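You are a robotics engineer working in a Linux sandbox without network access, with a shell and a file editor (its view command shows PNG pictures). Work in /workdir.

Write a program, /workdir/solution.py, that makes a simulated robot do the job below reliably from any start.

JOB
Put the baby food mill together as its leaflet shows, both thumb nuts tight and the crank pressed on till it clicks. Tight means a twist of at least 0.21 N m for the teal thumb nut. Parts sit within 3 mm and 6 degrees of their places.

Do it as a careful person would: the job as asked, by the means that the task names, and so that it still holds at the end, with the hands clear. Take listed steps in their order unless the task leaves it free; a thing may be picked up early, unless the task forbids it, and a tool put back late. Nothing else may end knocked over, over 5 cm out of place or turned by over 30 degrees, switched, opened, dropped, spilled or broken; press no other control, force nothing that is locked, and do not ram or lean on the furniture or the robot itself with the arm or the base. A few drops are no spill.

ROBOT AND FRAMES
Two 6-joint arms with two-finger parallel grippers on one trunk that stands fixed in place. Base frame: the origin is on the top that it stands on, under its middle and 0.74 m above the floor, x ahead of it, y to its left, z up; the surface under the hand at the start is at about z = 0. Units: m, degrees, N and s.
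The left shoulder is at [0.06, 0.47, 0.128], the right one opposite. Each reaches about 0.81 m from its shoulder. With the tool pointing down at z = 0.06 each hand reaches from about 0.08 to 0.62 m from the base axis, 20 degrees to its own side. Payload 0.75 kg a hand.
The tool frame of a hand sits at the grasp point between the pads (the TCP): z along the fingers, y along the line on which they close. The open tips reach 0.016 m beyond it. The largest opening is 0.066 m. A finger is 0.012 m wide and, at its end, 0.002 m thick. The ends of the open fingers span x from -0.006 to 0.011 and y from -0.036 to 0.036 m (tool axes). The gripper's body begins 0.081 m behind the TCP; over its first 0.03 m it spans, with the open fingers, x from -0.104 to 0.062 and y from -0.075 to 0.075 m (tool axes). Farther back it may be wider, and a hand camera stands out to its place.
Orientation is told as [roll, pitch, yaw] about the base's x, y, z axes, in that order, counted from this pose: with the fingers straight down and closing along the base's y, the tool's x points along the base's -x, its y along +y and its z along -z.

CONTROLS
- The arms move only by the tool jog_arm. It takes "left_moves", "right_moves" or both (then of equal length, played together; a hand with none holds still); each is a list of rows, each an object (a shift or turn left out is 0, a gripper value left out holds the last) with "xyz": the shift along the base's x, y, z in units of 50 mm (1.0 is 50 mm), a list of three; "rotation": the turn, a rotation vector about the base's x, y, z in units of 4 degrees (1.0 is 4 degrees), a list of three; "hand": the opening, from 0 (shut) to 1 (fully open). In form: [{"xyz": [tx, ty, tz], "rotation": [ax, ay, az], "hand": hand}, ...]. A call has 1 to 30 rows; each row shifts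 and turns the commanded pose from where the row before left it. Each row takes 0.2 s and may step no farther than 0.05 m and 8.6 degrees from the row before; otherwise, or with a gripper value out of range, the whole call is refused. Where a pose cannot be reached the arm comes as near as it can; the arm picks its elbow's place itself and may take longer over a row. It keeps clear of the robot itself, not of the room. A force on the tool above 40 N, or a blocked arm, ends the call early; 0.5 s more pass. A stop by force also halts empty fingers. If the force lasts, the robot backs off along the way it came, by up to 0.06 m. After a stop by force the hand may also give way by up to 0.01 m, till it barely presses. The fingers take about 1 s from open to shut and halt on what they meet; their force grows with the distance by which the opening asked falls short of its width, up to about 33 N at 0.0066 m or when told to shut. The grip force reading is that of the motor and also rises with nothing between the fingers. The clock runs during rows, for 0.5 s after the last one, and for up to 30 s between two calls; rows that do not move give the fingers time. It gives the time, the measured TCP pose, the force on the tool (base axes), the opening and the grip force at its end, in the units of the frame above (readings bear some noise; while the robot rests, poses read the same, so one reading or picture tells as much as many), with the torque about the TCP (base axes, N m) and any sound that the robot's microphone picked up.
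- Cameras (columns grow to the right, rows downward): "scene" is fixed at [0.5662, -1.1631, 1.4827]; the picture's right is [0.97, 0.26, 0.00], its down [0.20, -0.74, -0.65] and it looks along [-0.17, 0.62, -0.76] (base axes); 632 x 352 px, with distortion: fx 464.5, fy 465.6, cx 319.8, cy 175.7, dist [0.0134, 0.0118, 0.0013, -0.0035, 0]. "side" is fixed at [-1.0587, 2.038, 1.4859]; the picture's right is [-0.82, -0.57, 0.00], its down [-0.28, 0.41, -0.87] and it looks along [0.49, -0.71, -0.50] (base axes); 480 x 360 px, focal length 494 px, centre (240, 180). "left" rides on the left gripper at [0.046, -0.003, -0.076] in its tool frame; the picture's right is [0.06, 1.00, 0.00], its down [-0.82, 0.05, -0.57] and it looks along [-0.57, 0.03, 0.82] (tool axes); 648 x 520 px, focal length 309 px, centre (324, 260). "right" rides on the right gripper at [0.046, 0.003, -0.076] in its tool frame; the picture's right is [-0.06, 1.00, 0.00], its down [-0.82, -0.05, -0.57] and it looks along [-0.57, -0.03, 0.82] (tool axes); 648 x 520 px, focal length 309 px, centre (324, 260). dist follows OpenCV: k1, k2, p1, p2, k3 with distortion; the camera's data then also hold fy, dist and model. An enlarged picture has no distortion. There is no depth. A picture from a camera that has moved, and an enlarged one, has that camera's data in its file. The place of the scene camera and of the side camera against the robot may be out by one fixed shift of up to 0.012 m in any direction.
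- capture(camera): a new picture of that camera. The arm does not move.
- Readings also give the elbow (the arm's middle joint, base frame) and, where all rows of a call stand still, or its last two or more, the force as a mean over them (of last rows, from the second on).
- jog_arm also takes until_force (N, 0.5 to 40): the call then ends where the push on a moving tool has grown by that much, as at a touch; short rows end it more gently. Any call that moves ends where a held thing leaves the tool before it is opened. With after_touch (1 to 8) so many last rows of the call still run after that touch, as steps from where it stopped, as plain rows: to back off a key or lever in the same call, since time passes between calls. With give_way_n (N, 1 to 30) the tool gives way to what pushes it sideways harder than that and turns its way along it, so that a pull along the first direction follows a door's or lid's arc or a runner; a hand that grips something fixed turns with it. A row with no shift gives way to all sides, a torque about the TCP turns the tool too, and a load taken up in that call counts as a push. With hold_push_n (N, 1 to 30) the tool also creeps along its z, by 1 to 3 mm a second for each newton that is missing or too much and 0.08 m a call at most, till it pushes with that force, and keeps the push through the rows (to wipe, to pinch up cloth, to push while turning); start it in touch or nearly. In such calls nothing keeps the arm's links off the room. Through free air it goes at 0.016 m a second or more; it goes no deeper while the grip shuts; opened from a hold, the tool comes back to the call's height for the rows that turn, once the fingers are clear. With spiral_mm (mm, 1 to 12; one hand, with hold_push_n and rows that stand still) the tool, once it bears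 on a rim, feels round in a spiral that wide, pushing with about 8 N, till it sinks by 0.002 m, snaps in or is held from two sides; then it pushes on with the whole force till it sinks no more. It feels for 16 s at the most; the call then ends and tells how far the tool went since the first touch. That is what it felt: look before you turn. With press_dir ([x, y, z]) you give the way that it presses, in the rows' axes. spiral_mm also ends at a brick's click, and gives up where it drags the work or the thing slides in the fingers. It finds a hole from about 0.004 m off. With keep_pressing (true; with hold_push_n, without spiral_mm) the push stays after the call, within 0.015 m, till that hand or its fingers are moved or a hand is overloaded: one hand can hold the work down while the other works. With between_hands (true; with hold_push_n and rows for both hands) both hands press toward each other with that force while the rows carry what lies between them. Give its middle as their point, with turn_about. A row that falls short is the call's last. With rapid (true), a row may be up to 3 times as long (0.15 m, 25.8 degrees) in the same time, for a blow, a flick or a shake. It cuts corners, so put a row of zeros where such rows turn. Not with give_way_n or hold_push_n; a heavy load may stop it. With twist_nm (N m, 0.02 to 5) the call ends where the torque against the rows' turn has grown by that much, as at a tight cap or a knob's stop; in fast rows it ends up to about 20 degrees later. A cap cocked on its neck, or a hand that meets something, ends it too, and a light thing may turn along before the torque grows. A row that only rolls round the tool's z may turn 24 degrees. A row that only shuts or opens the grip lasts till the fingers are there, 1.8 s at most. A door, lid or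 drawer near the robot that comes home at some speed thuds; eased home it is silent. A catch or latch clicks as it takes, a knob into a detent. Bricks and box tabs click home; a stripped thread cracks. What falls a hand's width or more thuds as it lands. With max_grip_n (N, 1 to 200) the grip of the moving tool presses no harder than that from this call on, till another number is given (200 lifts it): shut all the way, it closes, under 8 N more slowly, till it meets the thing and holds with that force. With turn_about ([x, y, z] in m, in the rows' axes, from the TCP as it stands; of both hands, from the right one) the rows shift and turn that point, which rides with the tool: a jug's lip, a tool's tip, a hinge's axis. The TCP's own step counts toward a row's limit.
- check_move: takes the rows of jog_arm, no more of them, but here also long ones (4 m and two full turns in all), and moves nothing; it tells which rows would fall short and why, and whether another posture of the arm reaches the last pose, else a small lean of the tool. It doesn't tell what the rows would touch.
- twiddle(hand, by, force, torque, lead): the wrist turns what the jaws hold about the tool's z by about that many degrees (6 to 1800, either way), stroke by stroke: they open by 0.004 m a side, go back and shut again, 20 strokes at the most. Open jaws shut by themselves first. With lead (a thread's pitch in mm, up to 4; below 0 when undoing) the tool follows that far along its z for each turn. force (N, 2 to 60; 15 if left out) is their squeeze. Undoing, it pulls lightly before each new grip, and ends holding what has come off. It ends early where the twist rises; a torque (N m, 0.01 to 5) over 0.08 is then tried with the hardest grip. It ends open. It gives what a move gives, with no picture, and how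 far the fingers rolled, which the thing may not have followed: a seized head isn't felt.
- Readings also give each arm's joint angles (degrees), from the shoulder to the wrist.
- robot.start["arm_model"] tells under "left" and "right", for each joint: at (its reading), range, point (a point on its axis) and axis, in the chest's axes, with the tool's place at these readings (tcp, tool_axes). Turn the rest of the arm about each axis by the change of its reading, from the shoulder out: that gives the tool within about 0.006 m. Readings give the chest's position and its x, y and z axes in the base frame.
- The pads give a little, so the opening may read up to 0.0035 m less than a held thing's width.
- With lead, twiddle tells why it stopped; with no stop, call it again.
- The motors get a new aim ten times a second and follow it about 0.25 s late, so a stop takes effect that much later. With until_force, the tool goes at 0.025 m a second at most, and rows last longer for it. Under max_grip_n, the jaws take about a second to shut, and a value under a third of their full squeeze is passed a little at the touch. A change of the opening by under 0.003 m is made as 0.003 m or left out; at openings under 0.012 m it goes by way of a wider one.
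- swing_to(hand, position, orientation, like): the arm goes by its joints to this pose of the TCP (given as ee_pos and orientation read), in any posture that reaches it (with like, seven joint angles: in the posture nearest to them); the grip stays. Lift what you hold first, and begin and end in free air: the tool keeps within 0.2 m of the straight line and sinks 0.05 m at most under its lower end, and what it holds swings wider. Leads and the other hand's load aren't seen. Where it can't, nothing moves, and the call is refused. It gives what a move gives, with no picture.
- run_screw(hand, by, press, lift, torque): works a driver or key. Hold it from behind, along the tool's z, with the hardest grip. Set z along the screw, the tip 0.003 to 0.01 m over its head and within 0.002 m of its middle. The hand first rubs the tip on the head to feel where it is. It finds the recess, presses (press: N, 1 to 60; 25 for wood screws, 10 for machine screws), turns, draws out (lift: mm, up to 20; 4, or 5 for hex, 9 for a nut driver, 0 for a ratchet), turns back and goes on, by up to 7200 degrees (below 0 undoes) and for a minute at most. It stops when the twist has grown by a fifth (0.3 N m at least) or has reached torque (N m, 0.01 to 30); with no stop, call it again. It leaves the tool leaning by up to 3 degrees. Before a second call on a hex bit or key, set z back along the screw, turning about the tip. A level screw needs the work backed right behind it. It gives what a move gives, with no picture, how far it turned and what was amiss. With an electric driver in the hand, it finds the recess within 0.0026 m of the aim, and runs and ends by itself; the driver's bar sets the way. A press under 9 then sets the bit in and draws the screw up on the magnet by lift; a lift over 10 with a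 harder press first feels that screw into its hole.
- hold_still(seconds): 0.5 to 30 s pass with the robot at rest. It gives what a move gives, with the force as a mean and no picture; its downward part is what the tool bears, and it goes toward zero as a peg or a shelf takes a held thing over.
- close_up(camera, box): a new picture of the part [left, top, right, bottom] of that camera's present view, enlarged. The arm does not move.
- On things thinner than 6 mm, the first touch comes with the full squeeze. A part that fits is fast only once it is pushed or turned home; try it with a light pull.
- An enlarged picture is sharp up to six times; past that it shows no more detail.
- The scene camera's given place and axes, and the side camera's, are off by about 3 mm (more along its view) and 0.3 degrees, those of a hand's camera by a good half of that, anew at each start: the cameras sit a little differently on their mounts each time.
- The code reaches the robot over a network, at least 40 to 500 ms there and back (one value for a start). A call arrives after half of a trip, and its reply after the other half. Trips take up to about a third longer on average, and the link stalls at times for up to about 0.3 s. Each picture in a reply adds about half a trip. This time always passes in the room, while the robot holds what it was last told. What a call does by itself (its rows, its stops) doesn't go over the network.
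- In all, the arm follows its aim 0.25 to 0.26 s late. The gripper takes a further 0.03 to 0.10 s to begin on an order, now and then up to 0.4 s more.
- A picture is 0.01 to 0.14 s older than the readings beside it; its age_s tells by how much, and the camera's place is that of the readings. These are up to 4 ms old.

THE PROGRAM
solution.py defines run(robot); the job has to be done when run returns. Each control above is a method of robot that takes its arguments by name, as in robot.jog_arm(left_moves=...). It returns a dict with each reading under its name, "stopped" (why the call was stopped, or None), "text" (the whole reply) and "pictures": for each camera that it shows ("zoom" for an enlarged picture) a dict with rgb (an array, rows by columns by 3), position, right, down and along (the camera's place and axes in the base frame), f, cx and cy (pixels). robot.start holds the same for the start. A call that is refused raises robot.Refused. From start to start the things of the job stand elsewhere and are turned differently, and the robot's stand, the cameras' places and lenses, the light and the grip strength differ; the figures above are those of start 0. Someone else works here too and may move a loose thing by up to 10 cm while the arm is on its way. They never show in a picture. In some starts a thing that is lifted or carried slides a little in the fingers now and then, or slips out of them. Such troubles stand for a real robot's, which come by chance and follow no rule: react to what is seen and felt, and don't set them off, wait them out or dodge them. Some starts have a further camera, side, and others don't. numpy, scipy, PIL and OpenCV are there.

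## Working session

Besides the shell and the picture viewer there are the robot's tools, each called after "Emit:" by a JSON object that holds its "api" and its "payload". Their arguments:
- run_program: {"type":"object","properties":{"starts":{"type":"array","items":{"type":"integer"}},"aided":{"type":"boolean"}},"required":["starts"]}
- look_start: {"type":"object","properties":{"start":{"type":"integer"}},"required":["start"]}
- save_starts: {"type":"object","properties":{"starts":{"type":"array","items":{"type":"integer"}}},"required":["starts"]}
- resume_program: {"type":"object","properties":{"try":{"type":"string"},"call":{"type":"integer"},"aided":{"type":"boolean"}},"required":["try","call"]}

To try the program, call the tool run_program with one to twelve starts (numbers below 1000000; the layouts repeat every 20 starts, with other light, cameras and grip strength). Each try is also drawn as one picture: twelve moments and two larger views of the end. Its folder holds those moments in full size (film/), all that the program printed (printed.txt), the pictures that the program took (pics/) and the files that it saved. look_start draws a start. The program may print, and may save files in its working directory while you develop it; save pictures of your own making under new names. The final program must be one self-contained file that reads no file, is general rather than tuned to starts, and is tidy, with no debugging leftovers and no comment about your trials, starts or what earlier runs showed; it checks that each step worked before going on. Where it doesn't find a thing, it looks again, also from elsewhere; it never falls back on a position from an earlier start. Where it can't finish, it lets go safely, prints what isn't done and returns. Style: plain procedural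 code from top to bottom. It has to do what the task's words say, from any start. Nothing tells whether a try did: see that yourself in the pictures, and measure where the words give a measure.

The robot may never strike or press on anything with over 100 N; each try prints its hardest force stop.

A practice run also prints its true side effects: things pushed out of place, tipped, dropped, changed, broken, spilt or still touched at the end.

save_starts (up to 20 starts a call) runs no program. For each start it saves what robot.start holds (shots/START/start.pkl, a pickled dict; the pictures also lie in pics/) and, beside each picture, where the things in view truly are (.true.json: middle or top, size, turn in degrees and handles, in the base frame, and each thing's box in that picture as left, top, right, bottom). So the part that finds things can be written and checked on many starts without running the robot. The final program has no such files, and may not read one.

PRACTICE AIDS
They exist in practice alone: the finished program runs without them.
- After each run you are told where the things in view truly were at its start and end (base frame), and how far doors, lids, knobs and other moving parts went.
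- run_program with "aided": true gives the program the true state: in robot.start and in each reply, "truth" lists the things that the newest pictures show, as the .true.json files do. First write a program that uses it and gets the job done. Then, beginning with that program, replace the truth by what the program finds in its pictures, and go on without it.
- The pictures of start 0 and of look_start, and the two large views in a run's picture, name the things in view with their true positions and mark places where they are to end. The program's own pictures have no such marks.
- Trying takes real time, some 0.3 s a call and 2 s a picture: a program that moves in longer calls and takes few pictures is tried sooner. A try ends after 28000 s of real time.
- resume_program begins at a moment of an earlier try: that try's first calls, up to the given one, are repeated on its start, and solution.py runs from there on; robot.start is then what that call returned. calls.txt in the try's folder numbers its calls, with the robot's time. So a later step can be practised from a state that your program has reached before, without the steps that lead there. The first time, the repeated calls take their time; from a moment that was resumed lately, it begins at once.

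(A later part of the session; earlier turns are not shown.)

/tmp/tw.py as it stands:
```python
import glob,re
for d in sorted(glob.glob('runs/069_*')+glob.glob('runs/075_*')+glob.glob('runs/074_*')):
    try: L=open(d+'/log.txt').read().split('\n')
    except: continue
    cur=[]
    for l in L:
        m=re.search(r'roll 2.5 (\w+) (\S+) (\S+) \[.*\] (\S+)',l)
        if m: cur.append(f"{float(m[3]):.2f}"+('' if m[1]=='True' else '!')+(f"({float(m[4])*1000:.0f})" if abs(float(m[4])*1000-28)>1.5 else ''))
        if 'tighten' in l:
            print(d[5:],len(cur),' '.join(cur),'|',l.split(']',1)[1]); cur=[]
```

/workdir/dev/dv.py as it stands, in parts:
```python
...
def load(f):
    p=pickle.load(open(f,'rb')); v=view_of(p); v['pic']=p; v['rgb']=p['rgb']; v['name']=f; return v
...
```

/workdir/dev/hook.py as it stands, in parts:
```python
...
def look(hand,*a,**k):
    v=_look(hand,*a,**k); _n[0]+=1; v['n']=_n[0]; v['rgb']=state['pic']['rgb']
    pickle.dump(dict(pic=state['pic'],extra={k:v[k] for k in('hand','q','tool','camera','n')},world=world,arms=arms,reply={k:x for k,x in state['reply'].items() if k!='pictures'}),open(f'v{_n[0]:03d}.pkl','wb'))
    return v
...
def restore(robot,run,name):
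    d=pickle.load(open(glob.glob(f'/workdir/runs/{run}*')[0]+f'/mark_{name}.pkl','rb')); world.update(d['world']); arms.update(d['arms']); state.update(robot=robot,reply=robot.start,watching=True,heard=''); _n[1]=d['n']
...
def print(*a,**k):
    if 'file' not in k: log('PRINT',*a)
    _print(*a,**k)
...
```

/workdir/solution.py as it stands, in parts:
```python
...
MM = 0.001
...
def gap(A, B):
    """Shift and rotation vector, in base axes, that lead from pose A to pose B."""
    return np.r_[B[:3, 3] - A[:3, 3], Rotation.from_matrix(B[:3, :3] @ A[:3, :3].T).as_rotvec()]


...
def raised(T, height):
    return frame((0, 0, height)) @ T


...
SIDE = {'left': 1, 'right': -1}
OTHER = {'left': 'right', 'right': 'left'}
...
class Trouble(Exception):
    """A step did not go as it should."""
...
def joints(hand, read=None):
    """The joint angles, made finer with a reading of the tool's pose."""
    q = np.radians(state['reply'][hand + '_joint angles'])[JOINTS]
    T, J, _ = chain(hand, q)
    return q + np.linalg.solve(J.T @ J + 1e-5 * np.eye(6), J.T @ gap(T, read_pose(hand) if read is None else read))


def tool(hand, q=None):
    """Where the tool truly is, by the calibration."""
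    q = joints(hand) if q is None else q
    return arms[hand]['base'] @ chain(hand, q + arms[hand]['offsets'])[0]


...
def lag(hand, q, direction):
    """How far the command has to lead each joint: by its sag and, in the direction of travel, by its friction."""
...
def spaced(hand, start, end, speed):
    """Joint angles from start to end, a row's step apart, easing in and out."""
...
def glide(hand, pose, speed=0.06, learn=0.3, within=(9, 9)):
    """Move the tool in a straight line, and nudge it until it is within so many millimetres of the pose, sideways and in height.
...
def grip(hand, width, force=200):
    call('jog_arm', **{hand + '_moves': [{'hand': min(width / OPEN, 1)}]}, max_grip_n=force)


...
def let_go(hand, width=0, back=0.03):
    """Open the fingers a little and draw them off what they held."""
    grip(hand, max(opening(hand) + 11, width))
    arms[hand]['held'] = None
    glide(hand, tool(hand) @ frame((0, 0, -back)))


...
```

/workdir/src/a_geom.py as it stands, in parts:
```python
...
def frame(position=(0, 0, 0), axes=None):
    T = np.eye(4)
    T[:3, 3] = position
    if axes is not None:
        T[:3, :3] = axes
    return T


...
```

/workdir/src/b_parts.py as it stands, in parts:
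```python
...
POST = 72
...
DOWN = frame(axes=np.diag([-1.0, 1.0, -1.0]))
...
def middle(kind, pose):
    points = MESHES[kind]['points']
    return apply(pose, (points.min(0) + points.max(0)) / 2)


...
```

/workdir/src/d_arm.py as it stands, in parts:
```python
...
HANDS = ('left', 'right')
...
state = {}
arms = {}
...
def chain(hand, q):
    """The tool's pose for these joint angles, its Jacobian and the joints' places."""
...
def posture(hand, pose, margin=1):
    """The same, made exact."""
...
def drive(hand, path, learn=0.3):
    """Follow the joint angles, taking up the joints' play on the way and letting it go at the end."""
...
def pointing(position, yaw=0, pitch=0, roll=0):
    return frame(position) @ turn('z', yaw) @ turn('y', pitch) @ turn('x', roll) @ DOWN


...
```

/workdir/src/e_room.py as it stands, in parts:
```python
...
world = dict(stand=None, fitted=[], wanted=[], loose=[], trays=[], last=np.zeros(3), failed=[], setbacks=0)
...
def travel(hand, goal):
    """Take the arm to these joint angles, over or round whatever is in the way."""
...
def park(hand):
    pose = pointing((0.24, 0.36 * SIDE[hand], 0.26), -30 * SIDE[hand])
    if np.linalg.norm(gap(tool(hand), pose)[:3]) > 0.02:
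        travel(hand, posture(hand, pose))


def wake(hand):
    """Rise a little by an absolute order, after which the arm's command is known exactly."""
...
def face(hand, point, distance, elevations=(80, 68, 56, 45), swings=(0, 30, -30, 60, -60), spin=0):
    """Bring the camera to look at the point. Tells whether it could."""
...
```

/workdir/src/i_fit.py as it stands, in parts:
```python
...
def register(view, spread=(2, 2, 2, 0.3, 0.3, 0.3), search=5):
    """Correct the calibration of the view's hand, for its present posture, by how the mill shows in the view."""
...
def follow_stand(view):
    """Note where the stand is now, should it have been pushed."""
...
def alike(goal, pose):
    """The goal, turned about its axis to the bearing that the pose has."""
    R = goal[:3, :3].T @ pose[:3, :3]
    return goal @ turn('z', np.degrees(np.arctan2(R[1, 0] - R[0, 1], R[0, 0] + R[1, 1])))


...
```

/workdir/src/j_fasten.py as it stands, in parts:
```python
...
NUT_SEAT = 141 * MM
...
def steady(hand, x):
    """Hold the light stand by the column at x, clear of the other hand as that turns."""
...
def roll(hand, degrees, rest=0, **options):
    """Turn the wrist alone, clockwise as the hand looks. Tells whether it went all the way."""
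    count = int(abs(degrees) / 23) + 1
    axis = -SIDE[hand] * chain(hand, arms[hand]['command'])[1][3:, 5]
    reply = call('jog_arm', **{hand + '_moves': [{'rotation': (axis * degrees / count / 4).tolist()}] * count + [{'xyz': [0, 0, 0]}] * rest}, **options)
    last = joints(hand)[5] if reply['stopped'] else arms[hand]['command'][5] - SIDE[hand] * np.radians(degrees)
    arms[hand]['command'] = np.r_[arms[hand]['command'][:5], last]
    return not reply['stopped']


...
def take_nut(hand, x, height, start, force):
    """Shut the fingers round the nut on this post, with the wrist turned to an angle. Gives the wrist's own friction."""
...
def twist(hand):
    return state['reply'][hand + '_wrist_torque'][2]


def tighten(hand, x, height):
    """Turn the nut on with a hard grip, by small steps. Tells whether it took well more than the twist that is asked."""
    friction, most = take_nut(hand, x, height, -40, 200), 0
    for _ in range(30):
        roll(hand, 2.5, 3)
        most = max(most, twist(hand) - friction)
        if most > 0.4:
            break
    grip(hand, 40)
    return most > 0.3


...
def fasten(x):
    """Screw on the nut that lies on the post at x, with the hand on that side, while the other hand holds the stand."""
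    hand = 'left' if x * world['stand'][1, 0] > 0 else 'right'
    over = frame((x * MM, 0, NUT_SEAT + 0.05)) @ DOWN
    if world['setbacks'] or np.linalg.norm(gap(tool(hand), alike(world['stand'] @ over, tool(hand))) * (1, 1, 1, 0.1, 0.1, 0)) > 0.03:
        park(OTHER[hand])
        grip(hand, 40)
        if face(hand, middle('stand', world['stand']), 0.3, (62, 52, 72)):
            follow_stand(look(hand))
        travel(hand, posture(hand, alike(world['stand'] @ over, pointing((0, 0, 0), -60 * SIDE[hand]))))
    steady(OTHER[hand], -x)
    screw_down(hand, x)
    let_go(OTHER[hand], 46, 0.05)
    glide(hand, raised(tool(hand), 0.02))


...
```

```bash
cd /workdir; sed -n 1,160p src/e_room.py; sed -n 1,221p src/h_pick.py
```

```text
# ---------------------------------------------------------------- keeping clear

# The stand's pose and the parts on it, the kinds still wanted, the things that lie about, where the last part was seen,
# the poses of a hand that have come to nothing and how often the present step has failed.
world = dict(stand=None, fitted=[], wanted=[], loose=[], trays=[], last=np.zeros(3), failed=[], setbacks=0)
SWERVES = np.array([(x, y, z) for z in (0, 0.04, 0.09, 0.15, 0.22)
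                    for x, y in ((0, 0), (-0.07, 0), (0.07, 0), (-0.14, 0), (0.14, 0), (0, 0.1), (0, -0.1))])


def mill(pose=None):
    """The stand and what has been put on it, as kinds and poses."""
    pose = world['stand'] if pose is None else pose
    return [] if pose is None else [(kind, pose @ seat) for kind, seat in [('stand', np.eye(4))] + world['fitted']]


def bodies(things):
    return [(MESHES[kind], pose) for kind, pose in things]


def lying(but=None):
    return [(thing['kind'], thing['pose']) for thing in world['loose'] if thing is not but]


def carried(hands=HANDS):
    return [(arms[hand]['held']['kind'], tool(hand) @ arms[hand]['held']['grip']) for hand in hands if arms[hand]['held']]


@lru_cache(None)
def trunk():
    """Points on the robot's mast and on the feet of its arms, with the room that it keeps round them."""
    drums = [(np.zeros(3), 50, 600)] + [(arms[hand]['points'][0] * (1, 1, 0), r, h) for hand in HANDS for r, h in ((119, 90), (70, 170))]
    return np.vstack([at + cloud_of(solid(lathe('other', [(0, 0), (r, 0), (r, h), (0, h)], sides=16)), 12 * MM) for at, r, h in drums])


def scenery(but=None):
    """Points on all that stands still."""
    return np.vstack([trunk()] + [apply(pose, cloud(kind)) for kind, pose in mill() + lying(but) + world['trays']])


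def obstacles(hand):
    """Points on all that this hand has to keep clear of."""
    other = OTHER[hand]
    places = chain(other, joints(other))[2]
    forearm = np.linspace(places[2], places[4], 20)[:, None] + 0.04 * np.r_[np.eye(3), -np.eye(3)]
    return np.vstack([scenery(), apply(tool(other), hand_cloud()), forearm.reshape(-1, 3)]
                     + [apply(pose, cloud(kind)) for kind, pose in carried([other])])


def floor(points):
    """The height of the table or tray under each point."""
    height = np.zeros(len(points))
    for _, pose in world['trays']:
        height[np.all(np.abs(apply(inv(pose), points)[:, :2]) < TRAY_HALF, 1)] = TRAY_FLOOR
    return height


def room_ahead(points):
    """How far the points stay short of the leaflet and the pillar, which stand behind the work."""
    if world['stand'] is None:
        return 0.46 - points[:, 0]
    x, y, z = (points - world['stand'][:3, 3]).T
    leaflet = np.max([0.18 + 0.7 * z - x, -0.11 - y, y - 0.36], 0)
    return np.minimum(leaflet, np.max([0.23 - x, -0.31 - y, y + 0.1], 0))


def boxed(points, low, high):
    """Those of the points, given as columns, that lie in a box."""
    for axis in (2, 0, 1):
        points = points[:, (points[axis] > low[axis]) & (points[axis] < high[axis])]
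    return points


def clearance(pose, width, points, load=()):
    """The room that a hand at this pose and the shells of its load have: to the table and its back, and to the points. 30 mm at the most."""
    shells = hand_model(width)['shells'] + list(load)
    corners = np.vstack([shell[0] for shell in shells])
    placed = apply(pose, corners)
    margins = np.concatenate([np.full(len(shell[0]), shell[2]) for shell in shells])
    bounds, least = (np.minimum(2 * (placed[:, 2] - floor(placed) + MM), room_ahead(placed)) - margins).min(initial=0.03), 0.03
    local = boxed(pose[:3, :3].T @ (points - pose[:3, 3]).T, corners.min(0) - 0.035, corners.max(0) + 0.035)
    for corners, planes, margin in shells:
        close = boxed(local, corners.min(0) - max(least, 0) - margin, corners.max(0) + max(least, 0) + margin)
        least = min(least, (planes[:, :3] @ close + planes[:, 3:]).max(0).min(initial=1) - margin)
    return np.array([bounds, least])


def shifted(hand, q, shift):
    """Joint angles for the tool so shifted, and drawn in towards the shoulder as far as the reach demands."""
    pose = tool(hand, q)
    inward = unit((arms[hand]['points'][1] - pose[:3, 3]) * (1, 1, 0))
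    for pull in (0, 0.03, 0.07, 0.12) if np.any(shift) else ():
        there = posture(hand, frame(shift + inward * pull) @ pose)
        if there is not None and abs(there[5] - q[5]) < 1:
            return there
    return q


def travel(hand, goal):
    """Take the arm to these joint angles, over or round whatever is in the way."""
    if goal is None:
        raise Trouble(f'the {hand} arm is at the end of its reach')
    arms[hand]['base'] = arms[hand]['footing']
    start, points, held = joints(hand), obstacles(hand), arms[hand]['held']
    load = [shell_of(apply(held['grip'], MESHES[held['kind']]['points']), 0)] if held else []
    ends = [(tool(hand, q), clearance(tool(hand, q), opening(hand), points, load)) for q in (start, goal)]

    def spare(a, b, least=-1):
        """How much more room there is than needed on the way from a to b; the search stops below the least."""
        path, room = spaced(hand, a, b, 0.16), 0
        for q in path[3::4] + path[1::4] + path[::2] + [(p + q) / 2 for p, q in zip([a] + path, path)]:
            pose = tool(hand, q)
            needed = np.min([had + 0.3 * np.linalg.norm(gap(pose, end) * (1, 1, 0.3, 0.1, 0.1, 0.1)) - 2 * MM for end, had in ends], 0)
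            room = min(room, *(clearance(pose, opening(hand), points, load) - np.minimum(0.02, needed)))
            if room < least:
                break
        return room

    @lru_cache(None)
    def leg(end, number):
        q = shifted(hand, (start, goal)[end], SWERVES[number])
        return q, spare((start, goal)[end], q, -0.012) if number else 0

    best = (-0.013, None)
    for pair in sorted(product(range(len(SWERVES)), repeat=2), key=lambda pair: np.abs(SWERVES[list(pair)] * (1.5, 1.5, 1)).sum()):
        (first, out), (last, back) = leg(0, pair[0]), leg(1, pair[1])
        if min(out, back) > best[0] + MM:
            room = min(out, back, spare(first, last, best[0] + MM))
            best = (room, [start, first, last, goal]) if room > best[0] + MM else best
        if best[0] >= -MM:
            break
    if best[1] is None:
        raise Trouble(f'the {hand} hand finds no free way')
    path = [q for a, b in zip(best[1], best[1][1:]) if a is not b for q in spaced(hand, a, b, 0.16)]
    if not drive(hand, path, learn=0):
        reached = np.linalg.norm(path - joints(hand), axis=1).argmin()
        drive(hand, ([start] + path)[reached::-1][:4], learn=0)
        raise Trouble(f'the {hand} hand was stopped on its way')


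def park(hand):
    pose = pointing((0.24, 0.36 * SIDE[hand], 0.26), -30 * SIDE[hand])
    if np.linalg.norm(gap(tool(hand), pose)[:3]) > 0.02:
        travel(hand, posture(hand, pose))


def wake(hand):
    """Rise a little by an absolute order, after which the arm's command is known exactly."""
    q = shifted(hand, joints(hand), 0.03 * UP)
    pose = chain(hand, q)[0] @ DOWN
    try:
        call('swing_to', hand=hand, position=pose[:3, 3].tolist(),
             orientation=Rotation.from_matrix(pose[:3, :3]).as_euler('xyz', degrees=True).tolist())
        arms[hand]['command'] = q
    except state['robot'].Refused:
        arms[hand]['command'] = joints(hand) + lag(hand, joints(hand), 0)
        drive(hand, spaced(hand, joints(hand), q, 0.06))




# ---------------------------------------------------------------- taking and setting down

# Elevations and bearings from which a part may be looked at; each pair is another side of it.
ASPECTS = [((62, 72, 52), (0, 30, -30, 60, -60)), ((50, 40, 75), (45, -45, 20, -20)), ((66, 80, 50), (-60, 60, -95, 95, 0))]


def forget(thing):
    world['loose'] = [other for other in world['loose'] if other is not thing]


def close_look(hand, kind, pose):
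    return look(hand, middle(kind, pose), 1.3 * extent(kind) + 0.02)


def evidence(view, kind, pose):
    """Above zero where the part's telltale edge shows as the pose has it, below zero where it is missing."""
    line = outline(view, bodies([(kind, pose)]), view['hands'], 400)
    radii = np.linalg.norm(apply(inv(pose), line['points'])[:, :2], axis=1)
    columns, rows = line['spots'][np.abs(radii / MM - TELLTALES[kind][0]) < 0.7].round().astype(int).T
    slope = cv2.dilate(np.linalg.norm(np.gradient(view['lab'][..., 0]), axis=0), np.ones((5, 5)))
    return np.sum(np.minimum(slope[rows, columns], 3) - 1.5) / max(len(radii), 1)


def right_way_round(view, kind, pose):
    """The pose itself, or turned end for end where the view speaks for that."""
    if kind not in TELLTALES:
        return pose
    other = pose @ frame((0, 0, TELLTALES[kind][1] * MM)) @ turn('x', 180)
    other = fit([view], bodies([(kind, other)]), view['hands'], frame(middle(kind, other)), (2, 2, 1, 3, 3, 3), 2, 400)[0] @ other
    return other if evidence(view, kind, other) > evidence(view, kind, pose) + 0.03 else pose


def inspect(thing):
    """Look closely at a part that was seen before, and note just how it lies. Tells whether it is still there."""
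    kind, point = thing['kind'], middle(thing['kind'], thing['pose'])
    first, distance = world['setbacks'] % len(ASPECTS), 0.15 + 0.6 * extent(kind)
    for hand in sorted(HANDS, key=lambda hand: -point[1] * SIDE[hand]):
        park(OTHER[hand])
        for elevations, swings in ASPECTS[first:] + ASPECTS[:first]:
            if face(hand, point, distance, elevations, swings) or face(hand, point, 1.4 * distance, elevations, swings):
                view = close_look(hand, kind, thing['pose'])
                places = patches(view, kind, mill())[:1] + [heart(kind, thing['pose'])]
                score, pose = max([recognise(view, kind, place, mill()) for place in places], key=lambda pair: pair[0])
                if score > max(0.35, 0.5 - 0.05 * world['setbacks']):
                    thing.update(pose=right_way_round(view, kind, pose), score=score)
                    return True
                take_stock(look(hand))
                if not any(other is thing for other in world['loose']):
                    return False
    forget(thing)
    return False


def find(kind, towards):
    """A loose part of this kind, freshly seen; of several, the one nearest to a point."""
    places = [(hand, (x, y * SIDE[hand])) for y in (0.08, 0.28, 0.45) for x in (0.15, 0.3, 0.43) for hand in HANDS]
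    for _ in range(40):
        things = [thing for thing in world['loose'] if thing['kind'] == kind]
        if things:
            thing = min(things, key=lambda thing: np.linalg.norm(thing['pose'][:3, 3] - towards) + max(0, 0.75 - thing['score']) * 3)
            if inspect(thing):
                return thing
        elif places:
            hand, place = min(places, key=lambda pair: np.linalg.norm(pair[1] - world['last'][:2]))
            places.remove((hand, place))
            park(OTHER[hand])
            for view in sweep(hand, [place]):
                take_stock(view)
    raise Trouble(f'the {kind} is nowhere to be seen')


def sharpen(hand, thing):
    """Refine where a part lies, as the hand comes near it."""
    kind, pose = thing['kind'], thing['pose']
    view = close_look(hand, kind, pose)
    others = view['hands'] + bodies(mill() + lying(thing))
    move, share, _ = fit([view], bodies([(kind, pose)]), others, frame(middle(kind, pose)), (3, 3, 2, 1.5, 1.5, 3), 5)
    if share * overlap(view, kind, move @ pose, others) < min(0.4, 0.55 * thing['score']):
        raise Trouble(f'the {kind} is not where it was')
    thing['pose'] = right_way_round(view, kind, move @ pose)
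    if thing['pose'][:3, 2] @ pose[:3, 2] < 0:
        raise Trouble(f'the {kind} lies the other way round')


def holds(hand):
    held = arms[hand]['held']
    return held is not None and abs(opening(hand) - held['width']) < 5


def see_load(hand, views, strict=True):
    """Measure how the part sits in the fingers, in which it may have slid or swung. Gives its pose."""
    held = arms[hand]['held']
    if not holds(hand):
        raise Trouble(f"the {held['kind']} has left the fingers")
    kind, pose = held['kind'], tool(hand) @ held['grip']
    others = [(hand_model(opening(hand))['fingers'], tool(hand))] + bodies(mill())
    pads = tool(hand) @ frame((PAD * MM, 0, (TIP - 4) * MM))
    small = extent(kind) < 0.06
    depth, lean = 3 if len(views) > 1 else 0.2 if small else 1, 0.02 if small else 2
    guesses = [(0, pose, 4, lean), (0.02, tool(hand) @ held['taken'], 4, lean), (0.04, pose, 9, lean)]
    for drop, swing in ((5, 0), (0, 6), (0, -6), (10, 0), (0, 14), (0, -14), (0, 25), (0, -25), (0, 40), (0, -40)):
        guesses.append((0.1 + abs(swing) / 300, raised(pads @ turn('y', swing) @ inv(pads) @ pose, -drop * MM), 4, 2))
    best = (0, pose)
    for doubt, guess, search, lean in guesses:
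        if best[0] + 2 * doubt < 0.85:
            move, share, _ = fit(views, bodies([(kind, guess)]), others, pads @ turn('y', -35), (3, 1.5, depth, lean, lean, lean), search)
            best = max(best, (share - doubt, move @ guess), key=lambda pair: pair[0])
    if best[0] > 0.4:
        held['grip'] = inv(tool(hand)) @ best[1]
    elif strict:
        raise Trouble(f'the {kind} does not sit in the fingers as it should')
    return tool(hand) @ held['grip']


def work_loose(hand, plan):
    """Rock the held part slowly off the rim, and see that the tray stays behind as it is lifted."""
    gripped = tool(hand)
    for sway in plan['sways']:
        glide(hand, sway @ gripped, 0.03, 0)
        call('hold_still', seconds=7)
    glide(hand, raised(gripped, 0.04), learn=0)
    view = look(hand)
    beside = [[(x * MM, y * MM, 4 * MM) for x in (-65, -55, -45, 45, 55, 65)] for y in (-6, 8)]
    spots = pixels(view, apply(view['tool'] @ inv(gripped) @ plan['rim'], beside)).astype(np.float32)
    inside, outside = cv2.remap(view['maps'][COLOURS.index('tray')], spots, None, cv2.INTER_LINEAR).mean(1)
    if inside - outside > 0.6:
        glide(hand, gripped, learn=0)
        let_go(hand)
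        raise Trouble('the sleeve is still wedged on the tray')
    arms[hand]['held']['grip'] = inv(tool(hand)) @ raised(tool(hand) @ arms[hand]['held']['grip'], 2 * MM)


def eased(pose, width, points):
    """A grasping pose, swung about the pads where that keeps the hand clear."""
    pads = pose @ frame((PAD * MM, 0, (TIP - 4) * MM))
    poses = {swing: pads @ turn('y', swing) @ inv(pads) @ pose for swing in range(-10, 11, 2)}
    return poses[max(poses, key=lambda swing: min(*clearance(poses[swing], width, points), 4 * MM) - abs(swing) * 0.4 * MM)]


def pick(thing, plan):
    hand, grasp, kind = plan['hand'], plan['grasp'], thing['kind']
    world['failed'].append(thing['pose'] @ grasp)
    park(OTHER[hand])
    grip(hand, plan['spread'])
    travel(hand, posture(hand, thing['pose'] @ grasp @ frame((0, 0, -0.06))))
    for back in (0.022, 0):
        sharpen(hand, thing)
        aim = eased(thing['pose'] @ grasp, plan['spread'], scenery(thing))
        miss = glide(hand, aim @ frame((0, 0, -back)), learn=0.3 * (back > 0), within=(9, 9) if back else (0.9, 1.3))
    if np.linalg.norm(miss[:3]) > 4 * MM:
        raise Trouble(f'the fingers do not get round the {kind}')
    taken = inv(tool(hand)) @ thing['pose']
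    arms[hand]['held'] = dict(kind=kind, width=plan['width'], grip=taken, taken=taken, home=thing['pose'])
    world['last'] = thing['pose'][:3, 3]
    grip(hand, 0, SQUEEZE.get(kind, 200))
    if not holds(hand):
        raise Trouble(f'the fingers have missed the {kind}')
    forget(thing)
    if 'sways' in plan:
        work_loose(hand, plan)
    else:
        glide(hand, raised(tool(hand), 0.03), learn=0)
    see_load(hand, [look(hand)])
    world['failed'].pop()


def let_go(hand, width=0, back=0.03):
    """Open the fingers a little and draw them off what they held."""
    grip(hand, max(opening(hand) + 11, width))
    arms[hand]['held'] = None
    glide(hand, tool(hand) @ frame((0, 0, -back)))


def carry_to(hand, goals, height):
    """Bring the held part over the easiest of the goals. Gives that goal."""
    held = arms[hand]['held']
    goal = best_goal(hand, held['grip'], held['width'], goals, height, scenery(), {})[1]
    if goal is None:
        raise Trouble(f"the {held['kind']} is held so that it cannot be put in place")
    travel(hand, posture(hand, raised(goal, height) @ inv(held['grip'])))
    return goal


def set_down(hand, goals):
    held = arms[hand]['held']
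    goal = carry_to(hand, goals, 0.02)
    see_load(hand, [look(hand)], strict=False)
    for height in (4 * MM, -1 * MM):
        glide(hand, raised(goal, height) @ inv(held['grip']), 0.04, 0.3 * (height > 0), (9, 2))
    world['loose'].append(dict(kind=held['kind'], pose=goal, score=0.9))
    world['last'] = goal[:3, 3]
    let_go(hand)


def put_aside(hand):
    """Set the held part down on a free place."""
    kind = arms[hand]['held']['kind']
    places = free_places(kind, KINDS[kind][2][2] if kind == 'crank' else -UP, scenery())
    set_down(hand, [(cost, swivelled(kind, place, spin)) for cost, place in places for spin in ANY])


def put_back(hand):
    """Set the held part down where and how it was taken."""
    held = arms[hand]['held']
    pose = held['home'] @ inv(held['taken'])
    sag = (apply(held['home'], cloud(held['kind'])) - apply(pose @ held['grip'], cloud(held['kind'])))[:, 2].max()
    travel(hand, posture(hand, raised(pose, 0.03)))
    glide(hand, raised(pose, max(sag, 0)))
    world['last'] = held['home'][:3, 3]
    let_go(hand)


def put_here(hand):
    """Take the held part straight down until something bears it, and leave it there."""
    kind, pose = carried([hand])[0]
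    below = shifted(hand, joints(hand), -UP * apply(pose, cloud(kind))[:, 2].min())
    send(hand, [below + lag(hand, below, 0)], until_force=8)
    world['last'] = tool(hand)[:3, 3]
    let_go(hand)
```

```bash
cd /workdir; cat > /tmp/dm.py <<'E'
import glob,pickle,numpy as np
for f in sorted(glob.glob('/workdir/src/*.py')): exec(compile(open(f).read(),f,'exec'))
out=[]
for d in sorted(glob.glob('runs/069_*')):
    m=pickle.load(open(d+'/mark_crank.pkl','rb')); arms.update(m['arms'])
    D=np.loadtxt(d+'/drive.txt')
    for r in D:
        h=HANDS[int(r[0])]
        q0,g,q=r[2:8],r[14:20],r[20:26]
        dist=np.linalg.norm(chain(h,q0)[0][:3,3]-chain(h,g)[0][:3,3])
        if r[1]==0 and dist>0.06: out.append(np.linalg.norm(chain(h,q)[0][:3,3]-chain(h,g)[0][:3,3])*1000)
out=np.array(out); print(len(out),np.percentile(out,[50,90,99,100]), np.sort(out)[-12:])
E
python /tmp/dm.py
```

```text
694 [1.51583251 2.85011265 5.13506164 8.12579781] [4.60253589 4.68918563 4.99634455 5.0672645  5.13485443 5.13781448
 5.36189867 5.45364051 5.51466909 5.78161704 7.78774372 8.12579781]
```

```bash
cd /workdir; python - <<'E'
def sub(f,a,b):
    s=open(f).read(); assert s.count(a)==1,(f,a); open(f,'w').write(s.replace(a,b))
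sub('src/j_fasten.py','''    last = joints(hand)[5] if reply['stopped'] else arms[hand]['command'][5] - SIDE[hand] * np.radians(degrees)
    arms[hand]['command'] = np.r_[arms[hand]['command'][:5], last]
    return not reply['stopped']
''','''    if reply['stopped']:
        arms[hand]['command'] = joints(hand) + lag(hand, joints(hand), 0)
    else:
        arms[hand]['command'] = arms[hand]['command'] - SIDE[hand] * np.radians([0, 0, 0, 0, 0, degrees])
    return not reply['stopped']
''')
sub('src/j_fasten.py','''    """Turn the nut on with a hard grip, by small steps. Tells whether it took well more than the twist that is asked."""
    friction, most = take_nut(hand, x, height, -40, 200), 0
    for _ in range(30):
        roll(hand, 2.5, 3)
        most = max(most, twist(hand) - friction)
        if most > 0.4:
            break
    grip(hand, 40)
    return most > 0.3
''','''    """Turn the nut on with a hard grip, by small steps, until it is tight or the fingers slip.

    Tells whether it took well more than the twist that is asked."""
    friction, most = take_nut(hand, x, height, -40, 200), 0
    start = tool(hand)
    for _ in range(30):
        if not roll(hand, 2.5, 3) or np.linalg.norm(gap(start, tool(hand))[:2]) > 3 * MM:
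            break
        most = max(most, twist(hand) - friction)
        if most > 0.4 or (most > 0.3 and twist(hand) - friction < most - 0.12):
            break
    grip(hand, 40)
    wake(hand)
    return most > 0.3
''')
sub('src/j_fasten.py','''    let_go(OTHER[hand], 46, 0.05)
    glide(hand, raised(tool(hand), 0.02))
''','''    let_go(OTHER[hand], 46, 0.05)
''')
sub('src/e_room.py','''        raise Trouble(f'the {hand} hand was stopped on its way')
''','''        raise Trouble(f'the {hand} hand was stopped on its way')
    if np.linalg.norm(gap(tool(hand), tool(hand, goal))[:3]) > 7 * MM:
        wake(hand)
        drive(hand, spaced(hand, joints(hand), goal, 0.06), learn=0)
''')
E
cp dev/stub.py solution.py; diff <(cat src/*.py) dev/final_v2.py | head -70; cat dev/brief.sh; cat dev/lg.sh
```

```text
795,797d794
<     if np.linalg.norm(gap(tool(hand), tool(hand, goal))[:3]) > 7 * MM:
<         wake(hand)
<         drive(hand, spaced(hand, joints(hand), goal, 0.06), learn=0)
1717,1720c1714,1715
<     if reply['stopped']:
<         arms[hand]['command'] = joints(hand) + lag(hand, joints(hand), 0)
<     else:
<         arms[hand]['command'] = arms[hand]['command'] - SIDE[hand] * np.radians([0, 0, 0, 0, 0, degrees])
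---
>     last = joints(hand)[5] if reply['stopped'] else arms[hand]['command'][5] - SIDE[hand] * np.radians(degrees)
>     arms[hand]['command'] = np.r_[arms[hand]['command'][:5], last]
1756,1758c1751
<     """Turn the nut on with a hard grip, by small steps, until it is tight or the fingers slip.
< 
<     Tells whether it took well more than the twist that is asked."""
---
>     """Turn the nut on with a hard grip, by small steps. Tells whether it took well more than the twist that is asked."""
1760d1752
<     start = tool(hand)
1762,1763c1754
<         if not roll(hand, 2.5, 3) or np.linalg.norm(gap(start, tool(hand))[:2]) > 3 * MM:
<             break
---
>         roll(hand, 2.5, 3)
1765c1756
<         if most > 0.4 or (most > 0.3 and twist(hand) - friction < most - 0.12):
---
>         if most > 0.4:
1768d1758
<     wake(hand)
1799a1790
>     glide(hand, raised(tool(hand), 0.02))
#!/bin/bash
# brief.sh run : the key lines of every start of a run
for d in /workdir/runs/$1*; do echo "== $(basename $d)"; grep -E "MARK|PRINT|sight_at|plan_for|stopped in|heard|tighten" $d/log.txt | grep -v "torque grew" | sed 's/np.float64//; s/  */ /g; s/\[ /[/g; s/ \]/]/g; s/-0\. /0 /g; s/\. / /g; s/\.\]/]/g; s/ t[0-9]*\]/]/' | awk '/MARK/{m=$4; next} /sight_at/&&/True$/&&$6>0.6{printf "%s:%s ",$4,$6; next} /plan_for/&&!/None/{if($7+0<8) next} /tighten True/{printf "tight "; next} {print}' | cut -c1-${W:-150}; echo; done
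#!/bin/bash
# lg.sh run [from-pattern] [to-pattern]
cat /workdir/runs/$1*/log.txt | grep -v "head pan, tilt: \[[^]]*\]$" | sed -n "/${2:-.}/,/${3:-ZZZZ}/p" | sed 's/np.float64//; s/  */ /g; s/\[ /[/g; s/ \]/]/g; s/-0\. /0 /g; s/\. / /g; s/\.\]/]/g; s/ t[0-9]*\]/]/; s/0000000000*[0-9]//' | cut -c1-${W:-170}
```

Emit:
{"api": "run_program", "payload": {"starts": [154,161,162,163]}}

```text
start 154: the program ran to its end; ended at 1074 s after 593 calls; force stops 0; side effects: none; picture: runs/076_start154/film.png
truly, at the start (base frame, m): food mill stand middle [0.295, 0.07, 0.077], turned -90.0 degrees; green catch cup middle [0.27, 0.27, 0.028], turned -90.0 degrees; orange mill hopper middle [0.385, 0.325, 0.033], turned -90.0 degrees; sieve disc middle [0.405, -0.13, 0.013], turned -90.0 degrees; yellow mill paddle middle [0.357, -0.31, 0.038], turned 166.0 degrees; green spacer sleeve middle [0.418, -0.204, 0.016], turned 70.0 degrees; cream mill bridge middle [0.26, -0.185, 0.01], turned -90.0 degrees; teal thumb nut middle [0.093, -0.186, 0.008], turned -117.0 degrees; teal thumb nut middle [0.33, -0.245, 0.012], turned -90.0 degrees; red mill crank middle [0.283, 0.353, 0.014], turned 59.0 degrees; paddle tray middle [0.335, -0.185, 0.01], turned -90.0 degrees; food mill leaflet middle [0.598, 0.193, 0.133], turned -91.0 degrees; hopper tray middle [0.335, 0.325, 0.01], turned -90.0 degrees
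truly, at the end (base frame, m): food mill stand middle [0.294, 0.072, 0.077], turned -92.0 degrees; green catch cup middle [0.295, 0.071, 0.042], turned -92.0 degrees; orange mill hopper middle [0.295, 0.072, 0.101], turned -92.0 degrees; sieve disc middle [0.295, 0.072, 0.087], turned -97.0 degrees; yellow mill paddle middle [0.295, 0.072, 0.121], turned 90.0 degrees; green spacer sleeve middle [0.295, 0.073, 0.115], turned 98.0 degrees; cream mill bridge middle [0.295, 0.072, 0.135], turned -92.0 degrees; teal thumb nut middle [0.296, 0.144, 0.149], turned -139.0 degrees; teal thumb nut middle [0.292, 0.0, 0.149], turned -127.0 degrees; red mill crank middle [0.309, 0.08, 0.167], turned 31.0 degrees; hopper tray middle [0.332, 0.323, 0.01], turned -90.0 degrees; paddle tray middle [0.335, -0.185, 0.01], turned -90.0 degrees; food mill leaflet middle [0.598, 0.193, 0.133], turned -91.0 degrees
The mill is put together.

start 161: the program ran to its end; ended at 1018 s after 607 calls; force stops 0; side effects: none; picture: runs/076_start161/film.png
truly, at the start (base frame, m): food mill stand middle [0.295, 0.02, 0.077], turned -90.0 degrees; green catch cup middle [0.277, 0.432, 0.024], turned -123.0 degrees; orange mill hopper middle [0.385, 0.275, 0.033], turned -90.0 degrees; sieve disc middle [0.367, -0.259, 0.013], turned -88.0 degrees; yellow mill paddle middle [0.413, -0.385, 0.038], turned -96.0 degrees; green spacer sleeve middle [0.396, -0.325, 0.016], turned -18.0 degrees; cream mill bridge middle [0.26, -0.235, 0.01], turned -90.0 degrees; teal thumb nut middle [0.106, -0.264, 0.008], turned 98.0 degrees; teal thumb nut middle [0.321, -0.37, 0.008], turned 167.0 degrees; red mill crank middle [0.22, 0.31, 0.017], turned -161.0 degrees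; paddle tray middle [0.335, -0.235, 0.01], turned -90.0 degrees; hopper tray middle [0.335, 0.275, 0.01], turned -90.0 degrees; food mill leaflet middle [0.588, 0.139, 0.133], turned -88.0 degrees; pizza box right side middle [0.184, 0.152, -0.168], turned to 0.0 degrees (shut 90.0, open 0.0)
truly, at the end (base frame, m): food mill stand middle [0.296, 0.02, 0.077], turned -91.0 degrees; green catch cup middle [0.296, 0.019, 0.042], turned -173.0 degrees; orange mill hopper middle [0.295, 0.02, 0.101], turned -91.0 degrees; sieve disc middle [0.296, 0.02, 0.087], turned -55.0 degrees; yellow mill paddle middle [0.296, 0.02, 0.121], turned -91.0 degrees; green spacer sleeve middle [0.296, 0.021, 0.115], turned 43.0 degrees; cream mill bridge middle [0.296, 0.02, 0.135], turned -91.0 degrees; teal thumb nut middle [0.295, -0.052, 0.149], turned 22.0 degrees; teal thumb nut middle [0.298, 0.092, 0.149], turned 110.0 degrees; red mill crank middle [0.31, 0.027, 0.167], turned 25.0 degrees; hopper tray middle [0.335, 0.275, 0.01], turned -90.0 degrees; paddle tray middle [0.335, -0.235, 0.01], turned -90.0 degrees; food mill leaflet middle [0.588, 0.139, 0.133], turned -88.0 degrees; cake tray middle [0.295, -0.325, -0.164], turned -90.0 degrees
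truly, parts that move: pizza box right side turns from 90 (shut) to 0 (open) degrees: 0 at the start, 0 to 0 on the way, 0 at the end
Trying again: the left hand was stopped on its way.
The hopper does not sit in its place.
The mill is put together.

start 162: the program ran to its end; ended at 1175 s after 617 calls; force stops 0; side effects: none; picture: runs/076_start162/film.png
truly, at the start (base frame, m): food mill stand middle [0.245, 0.02, 0.077], turned -90.0 degrees; green catch cup middle [0.22, 0.22, 0.028], turned -90.0 degrees; orange mill hopper middle [0.367, 0.338, 0.033], turned -85.0 degrees; sieve disc middle [0.358, -0.204, 0.013], turned 136.0 degrees; yellow mill paddle middle [0.434, -0.373, 0.038], turned -102.0 degrees; green spacer sleeve middle [0.311, -0.348, 0.017], turned 45.0 degrees; cream mill bridge middle [0.21, -0.235, 0.01], turned -90.0 degrees; teal thumb nut middle [0.073, -0.293, 0.008], turned 34.0 degrees; teal thumb nut middle [0.261, -0.315, 0.012], turned 170.0 degrees; red mill crank middle [0.21, 0.38, 0.017], turned 91.0 degrees; paddle tray middle [0.285, -0.235, 0.01], turned -90.0 degrees; food mill leaflet middle [0.546, 0.174, 0.133], turned -89.0 degrees; hopper tray middle [0.285, 0.275, 0.01], turned -90.0 degrees
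truly, at the end (base frame, m): food mill stand middle [0.245, 0.022, 0.077], turned -90.0 degrees; green catch cup middle [0.245, 0.021, 0.042], turned -90.0 degrees; orange mill hopper middle [0.245, 0.022, 0.101], turned -90.0 degrees; sieve disc middle [0.245, 0.021, 0.087], turned -171.0 degrees; yellow mill paddle middle [0.245, 0.021, 0.121], turned -90.0 degrees; green spacer sleeve middle [0.245, 0.022, 0.115], turned 137.0 degrees; cream mill bridge middle [0.245, 0.022, 0.135], turned -90.0 degrees; teal thumb nut middle [0.244, 0.094, 0.149], turned 59.0 degrees; teal thumb nut middle [0.245, -0.05, 0.149], turned 108.0 degrees; red mill crank middle [0.259, 0.014, 0.167], turned -29.0 degrees; hopper tray middle [0.284, 0.282, 0.01], turned -91.0 degrees; paddle tray middle [0.286, -0.239, 0.01], turned -90.0 degrees; food mill leaflet middle [0.546, 0.174, 0.133], turned -89.0 degrees
The mill is put together.

start 163: the program ran to its end; ended at 1161 s after 609 calls; force stops 0; side effects: none; picture: runs/076_start163/film.png
truly, at the start (base frame, m): food mill stand middle [0.295, 0.07, 0.077], turned -90.0 degrees; green catch cup middle [0.27, 0.27, 0.028], turned -90.0 degrees; orange mill hopper middle [0.385, 0.325, 0.033], turned -90.0 degrees; sieve disc middle [0.405, -0.13, 0.013], turned -90.0 degrees; yellow mill paddle middle [0.47, -0.299, 0.038], turned 45.0 degrees; green spacer sleeve middle [0.223, -0.13, 0.016], turned -89.0 degrees; cream mill bridge middle [0.311, -0.261, 0.01], turned -18.0 degrees; teal thumb nut middle [0.301, -0.188, 0.012], turned -113.0 degrees; teal thumb nut middle [0.302, -0.359, 0.008], turned 135.0 degrees; red mill crank middle [0.253, 0.365, 0.014], turned 88.0 degrees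; paddle tray middle [0.335, -0.185, 0.01], turned -90.0 degrees; food mill leaflet middle [0.599, 0.18, 0.133], turned -93.0 degrees; hopper tray middle [0.335, 0.325, 0.01], turned -90.0 degrees
truly, at the end (base frame, m): food mill stand middle [0.29, 0.067, 0.077], turned -92.0 degrees; green catch cup middle [0.29, 0.068, 0.042], turned -101.0 degrees; orange mill hopper middle [0.29, 0.067, 0.101], turned -92.0 degrees; sieve disc middle [0.29, 0.067, 0.087], turned -98.0 degrees; yellow mill paddle middle [0.29, 0.067, 0.121], turned 88.0 degrees; green spacer sleeve middle [0.291, 0.067, 0.115], turned -171.0 degrees; cream mill bridge middle [0.29, 0.067, 0.135], turned 88.0 degrees; teal thumb nut middle [0.287, -0.004, 0.149], turned -172.0 degrees; teal thumb nut middle [0.293, 0.139, 0.149], turned 159.0 degrees; red mill crank middle [0.301, 0.055, 0.167], turned -48.0 degrees; hopper tray middle [0.335, 0.325, 0.01], turned -90.0 degrees; paddle tray middle [0.335, -0.186, 0.01], turned -90.0 degrees; food mill leaflet middle [0.599, 0.18, 0.133], turned -93.0 degrees
Trying again: the left hand was stopped on its way.
The mill is put together.
```

```bash
cd /workdir; sed -i 's#runs/069_\*#runs/076_*#; s#+glob.glob(.runs/075_\*.)+glob.glob(.runs/074_\*.)##' /tmp/tw.py; python /tmp/tw.py; for s in 161 163; do echo == $s; dev/lg.sh 076_start$s | grep -B14 -A16 "stopped on its way" | head -48; done
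```

```text
076_start154 9 0.05 0.08 0.13 0.18 0.21 0.32 0.31 0.34 0.35 |  tighten True 0.02
076_start154 8 0.23 0.26 0.28 0.34 0.35 0.39 0.41 0.46 |  tighten True -0.02
076_start161 7 0.08 0.14 0.21 0.31 0.34 0.41 0.45 |  tighten True -0.03
076_start161 5 0.28 0.40 0.33 0.30 0.25 |  tighten True 0.0
076_start162 14 0.04 0.06 0.08 0.12 0.12 0.11 0.16 0.22 0.21 0.26 0.28 0.34 0.33 0.44 |  tighten True -0.02
076_start162 7 0.25 0.31 0.31 0.31 0.27 0.21 0.13 |  tighten True 0.0
076_start163 14 0.08 0.07 0.11 0.10 0.14 0.14 0.21 0.20 0.28 0.31 0.35 0.36 0.37 0.43 |  tighten True -0.04
076_start163 13 0.21 0.26 0.26 -0.03 0.04 0.11 0.06 0.16 0.26 0.34 0.35 0.35 0.41 |  tighten True 0.01
== 161
[c85 v34] glide l [1 -1.6 2.1 -0.3 -0.1 0] F [2 -2 0]
[c87 v36] sight_at_mill cup 2 0.98 share 0.98 [1.3 0.4 17.5 -0.2 -0.7 43.3] True
[c87 v36] MARK hopper
[c90 v37] inspect hopper True 0.97 [380 274 34] up [0 -0.01 1]
[c90 v37] plan_for hopper direct ('left', 0.5, 'w', 21, 41, 'tilt', 8, [71.2, 0.0, 42.1])
[c91 v37] grip l 41 -> 40.5 0.0
[c93 v38] sharpen 0.97 [380.2 274.1 33] [0 0 1]
[c94 v38] glide l [-1.6 -0.9 -1.3 -0.1 0 -0] F [2 0 0]
[c95 v39] sharpen 0.94 [380.5 273.6 31.8] [0 -0.01 1]
[c98 v39] glide l [0.5 0 -0.3 0 -0.2 0.3] F [3 0 -1]
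[c99 v39] grip l 0 -> 20.2 32.6
[c100 v39] glide l [1.4 -0.9 2.6 -0.2 -0.4 0.1] F [0 0 -2]
[c101 v40] load 0.88 slid [-0.3 -0.3 0 0.1 -0.5 -0.6] at [-254.4 87.5 30.2 0 -0.7 -179.4]
[c102 v40] jog_arm stopped in row 6 (left hand): the held thing left the tool; the commanded pose is now the measured one
[c103 v40] !! travel the left hand was stopped on its way
[c103 v40] PRINT Trying again: the left hand was stopped on its way.
[c104 v40] grip l 46 -> 46.3 0.1
[c105 v40] glide l [0.7 -0.4 3.7 -0.3 -0.3 0.1] F [1 1 -1]
[c109 v42] sight_at_mill hopper 1 0.05 share 0.05 [-0.2 0.4 75.5 -0.7 -0.2 -1.4] True
[c113 v44] sight_at_mill hopper 1 0 share 0.07 [0 0 72 0 0 -0] True
[c117 v46] sight_at_mill hopper 1 0.04 share 0.05 [-0.3 0.5 75.2 -1.4 -0.4 0.1] True
[c117 v46] PRINT The hopper does not sit in its place.
[c121 v48] inspect hopper True 0.95 [380 257 34] up [0 -0.01 1]
[c121 v48] plan_for hopper direct ('left', 0.5, 'w', 21, 41, 'tilt', 8, [71.2, 0.0, 42.1])
[c122 v48] grip l 41 -> 41.3 0.0
[c124 v49] sharpen 0.97 [379.6 256.9 32.9] [0 0 1]
[c125 v49] glide l [-0.3 1 -0.9 0.1 0.1 0.2] F [-1 0 0]
[c126 v50] sharpen 0.95 [379.5 256.8 32.9] [-0.01 0 1]
[c129 v50] glide l [-0.1 0.7 -1 0 -0.2 0.2] F [0 0 2]
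[c130 v50] grip l 0 -> 20.2 32.7
[c131 v50] glide l [0.2 -0.3 1.6 -0.1 -0.3 0] F [0 0 -2]
[c132 v51] load 0.94 slid [-1.9 0.2 -0.1 -0.4 -0.1 -0.5] at [-236.7 89 31.7 0.3 -0.6 -177.8]
== 163
[c46 v20] MARK cup
[c49 v21] inspect cup True 0.99 [266 270 28] up [0.01 -0.01 1]
[c49 v21] plan_for cup direct ('left', 0.4, 'w', 54, 66, 'tilt', 0, [0.0, 0.0, 28.0])
[c50 v21] grip l 66 -> 66.0 0.1
[c52 v22] sharpen 1.0 [266.1 269.6 28.6] [0.01 0 1]
[c53 v22] glide l [0 0.7 -1.3 0 0 -0.2] F [-1 1 1]
[c54 v23] sharpen 1.0 [266.3 269.7 28.7] [0.01 0 1]
[c57 v23] glide l [0.6 0.1 -1 -0.4 -0.4 -0.1] F [2 -1 -1]
[c58 v23] grip l 0 -> 53.3 12.5
[c59 v23] glide l [0.2 0 0.5 -0.3 -0.4 0.2] F [1 -1 -1]
[c60 v24] load 1.0 slid [-0.6 -0.6 3.3 0.3 -0.3 0] at [-200.7 -24.5 30.7 -0.1 0 89.9]
[c61 v24] jog_arm stopped in row 25 (left hand): the held thing left the tool; the commanded pose is now the measured one
[c62 v24] !! travel the left hand was stopped on its way
[c62 v24] PRINT Trying again: the left hand was stopped on its way.
[c63 v24] grip l 46 -> 46.199999999999996 0.0
[c64 v24] glide l [0.7 -0.9 -0.3 -0.1 -0.1 -0] F [-3 5 -2]
[c68 v26] sight_at_mill cup 1 0.99 share 0.99 [-0.2 0.2 18 0.4 0 0.2] True
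[c68 v26] MARK hopper
[c70 v27] inspect hopper True 0.94 [381 326 34] up [0 0.01 1]
[c70 v27] plan_for hopper direct ('left', 0.3, 'w', 21, 41, 'tilt', 0, [-72.0, 0.0, 42.0])
[c71 v27] grip l 41 -> 41.2 0.1
[c73 v28] sharpen 0.92 [380.8 325.5 34.4] [0 0 1]
[c74 v28] glide l [0.2 -0.7 -1.1 0.1 0.3 0.1] F [0 0 1]
[c75 v29] sharpen 0.92 [380.9 324.8 32.3] [0 0 1]
[c76 v29] glide l [0.2 -0.9 0.7 0.1 0.1 -0] F [-2 1 1]
[c77 v29] grip l 0 -> 20.1 32.7
[c78 v29] glide l [1 0 4.4 -0.1 -0.6 0.1] F [0 0 -2]
[c79 v30] load 0.9 slid [0.1 -0.4 -0.3 0.2 -0.3 0.4] at [-254.7 88.7 29.7 -0.5 0 -0.3]
[c81 v31] load 0.91 slid [-0.1 0.1 0.1 0 0 -0] at [1.7 0.7 166.7 -0.3 0.5 -0.3]
[c85 v34] load 0.83 slid [1 0 -1.3 -0.4 0.5 -0.1] at [-0.3 0.8 167.4 0.1 0.9 -0.1]
```

```bash
cd /workdir; grep MARK runs/076_start162/log.txt | tail -2; cat > solution.py <<'E'
exec(open('/workdir/dev/hook.py').read())
def run(robot):
    restore(robot,'076_start162','crank'); state['watching']=False
    for x in (-POST,POST):
        hand = 'left' if x * world['stand'][1, 0] > 0 else 'right'
        over = frame((x * MM, 0, NUT_SEAT + 0.05)) @ DOWN
        park(OTHER[hand]); grip(hand,40)
        if face(hand, middle('stand', world['stand']), 0.3, (62, 52, 72)):
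            follow_stand(look(hand))
        travel(hand, posture(hand, alike(world['stand'] @ over, pointing((0, 0, 0), -60 * SIDE[hand]))))
        steady(OTHER[hand], -x)
        register(look(hand))
        take_nut(hand,x,0,20,200)
        out=[]
        for i in range(26):
            ok=roll(hand,-1.5,4); out.append(f"{twist(hand):.2f}({state['reply'][hand+'_grip_width']*1000:.1f})")
            if not ok: break
        print(x,hand,' '.join(out))
        grip(hand,40); wake(hand); let_go(OTHER[hand],46,0.05)
E
```

```text
[c436 v137 t64] MARK nut2
[c572 v168 t74] MARK crank
```

Emit:
{"api": "resume_program", "payload": {"try": "076_start162", "call": 572}}

```text
start 162: the program ran to its end; ended at 1258 s after 95 calls; force stops 0; side effects: none; picture: runs/077_start162/film.png
truly, at the start (base frame, m): food mill stand middle [0.245, 0.02, 0.077], turned -90.0 degrees; green catch cup middle [0.22, 0.22, 0.028], turned -90.0 degrees; orange mill hopper middle [0.367, 0.338, 0.033], turned -85.0 degrees; sieve disc middle [0.358, -0.204, 0.013], turned 136.0 degrees; yellow mill paddle middle [0.434, -0.373, 0.038], turned -102.0 degrees; green spacer sleeve middle [0.311, -0.348, 0.017], turned 45.0 degrees; cream mill bridge middle [0.21, -0.235, 0.01], turned -90.0 degrees; teal thumb nut middle [0.073, -0.293, 0.008], turned 34.0 degrees; teal thumb nut middle [0.261, -0.315, 0.012], turned 170.0 degrees; red mill crank middle [0.21, 0.38, 0.017], turned 91.0 degrees; paddle tray middle [0.285, -0.235, 0.01], turned -90.0 degrees; food mill leaflet middle [0.546, 0.174, 0.133], turned -89.0 degrees; hopper tray middle [0.285, 0.275, 0.01], turned -90.0 degrees
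truly, at the end (base frame, m): food mill stand middle [0.245, 0.022, 0.077], turned -90.0 degrees; green catch cup middle [0.245, 0.021, 0.042], turned -90.0 degrees; orange mill hopper middle [0.245, 0.022, 0.101], turned -90.0 degrees; sieve disc middle [0.245, 0.022, 0.088], turned -171.0 degrees; yellow mill paddle middle [0.245, 0.022, 0.121], turned -90.0 degrees; green spacer sleeve middle [0.246, 0.021, 0.115], turned 138.0 degrees; cream mill bridge middle [0.245, 0.022, 0.135], turned -89.0 degrees; teal thumb nut middle [0.244, 0.094, 0.149], turned 98.0 degrees; teal thumb nut middle [0.245, -0.05, 0.149], turned 148.0 degrees; red mill crank middle [0.21, 0.38, 0.017], turned 91.0 degrees; hopper tray middle [0.285, 0.275, 0.01], turned -90.0 degrees; food mill leaflet middle [0.546, 0.174, 0.133], turned -89.0 degrees; paddle tray middle [0.286, -0.239, 0.01], turned -90.0 degrees
-72 left -0.10(28.6) -0.31(28.6) -0.24(28.6) -0.27(28.6) -0.21(28.6) -0.20(28.6) -0.21(28.6) -0.16(28.6) -0.15(28.6) -0.11(28.6) -0.11(28.6) -0.13(28.6) -0.09(28.6) -0.09(28.6) -0.04(28.6) -0.11(28.6) -0.08(28.6) -0.03(28.6) -0.06(28.6) -0.04(28.6) -0.05(28.6) -0.03(28.6) -0.03(28.6) 0.00(28.6) -0.03(28.6) 0.00(28.6)
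72 right -0.20(27.0) -0.30(27.0) -0.29(27.0) -0.30(27.0) -0.26(27.0) -0.24(27.0) -0.18(27.0) -0.20(27.0) -0.13(27.0) -0.10(27.0) -0.12(27.0) -0.12(27.0) -0.08(27.0) -0.09(27.0) -0.05(26.8) -0.07(26.8) -0.10(26.8) -0.06(26.8) -0.07(26.8) -0.06(26.8) -0.01(27.0) -0.06(27.0) -0.04(27.0) -0.01(26.8) -0.04(26.8) 0.00(26.8)
```

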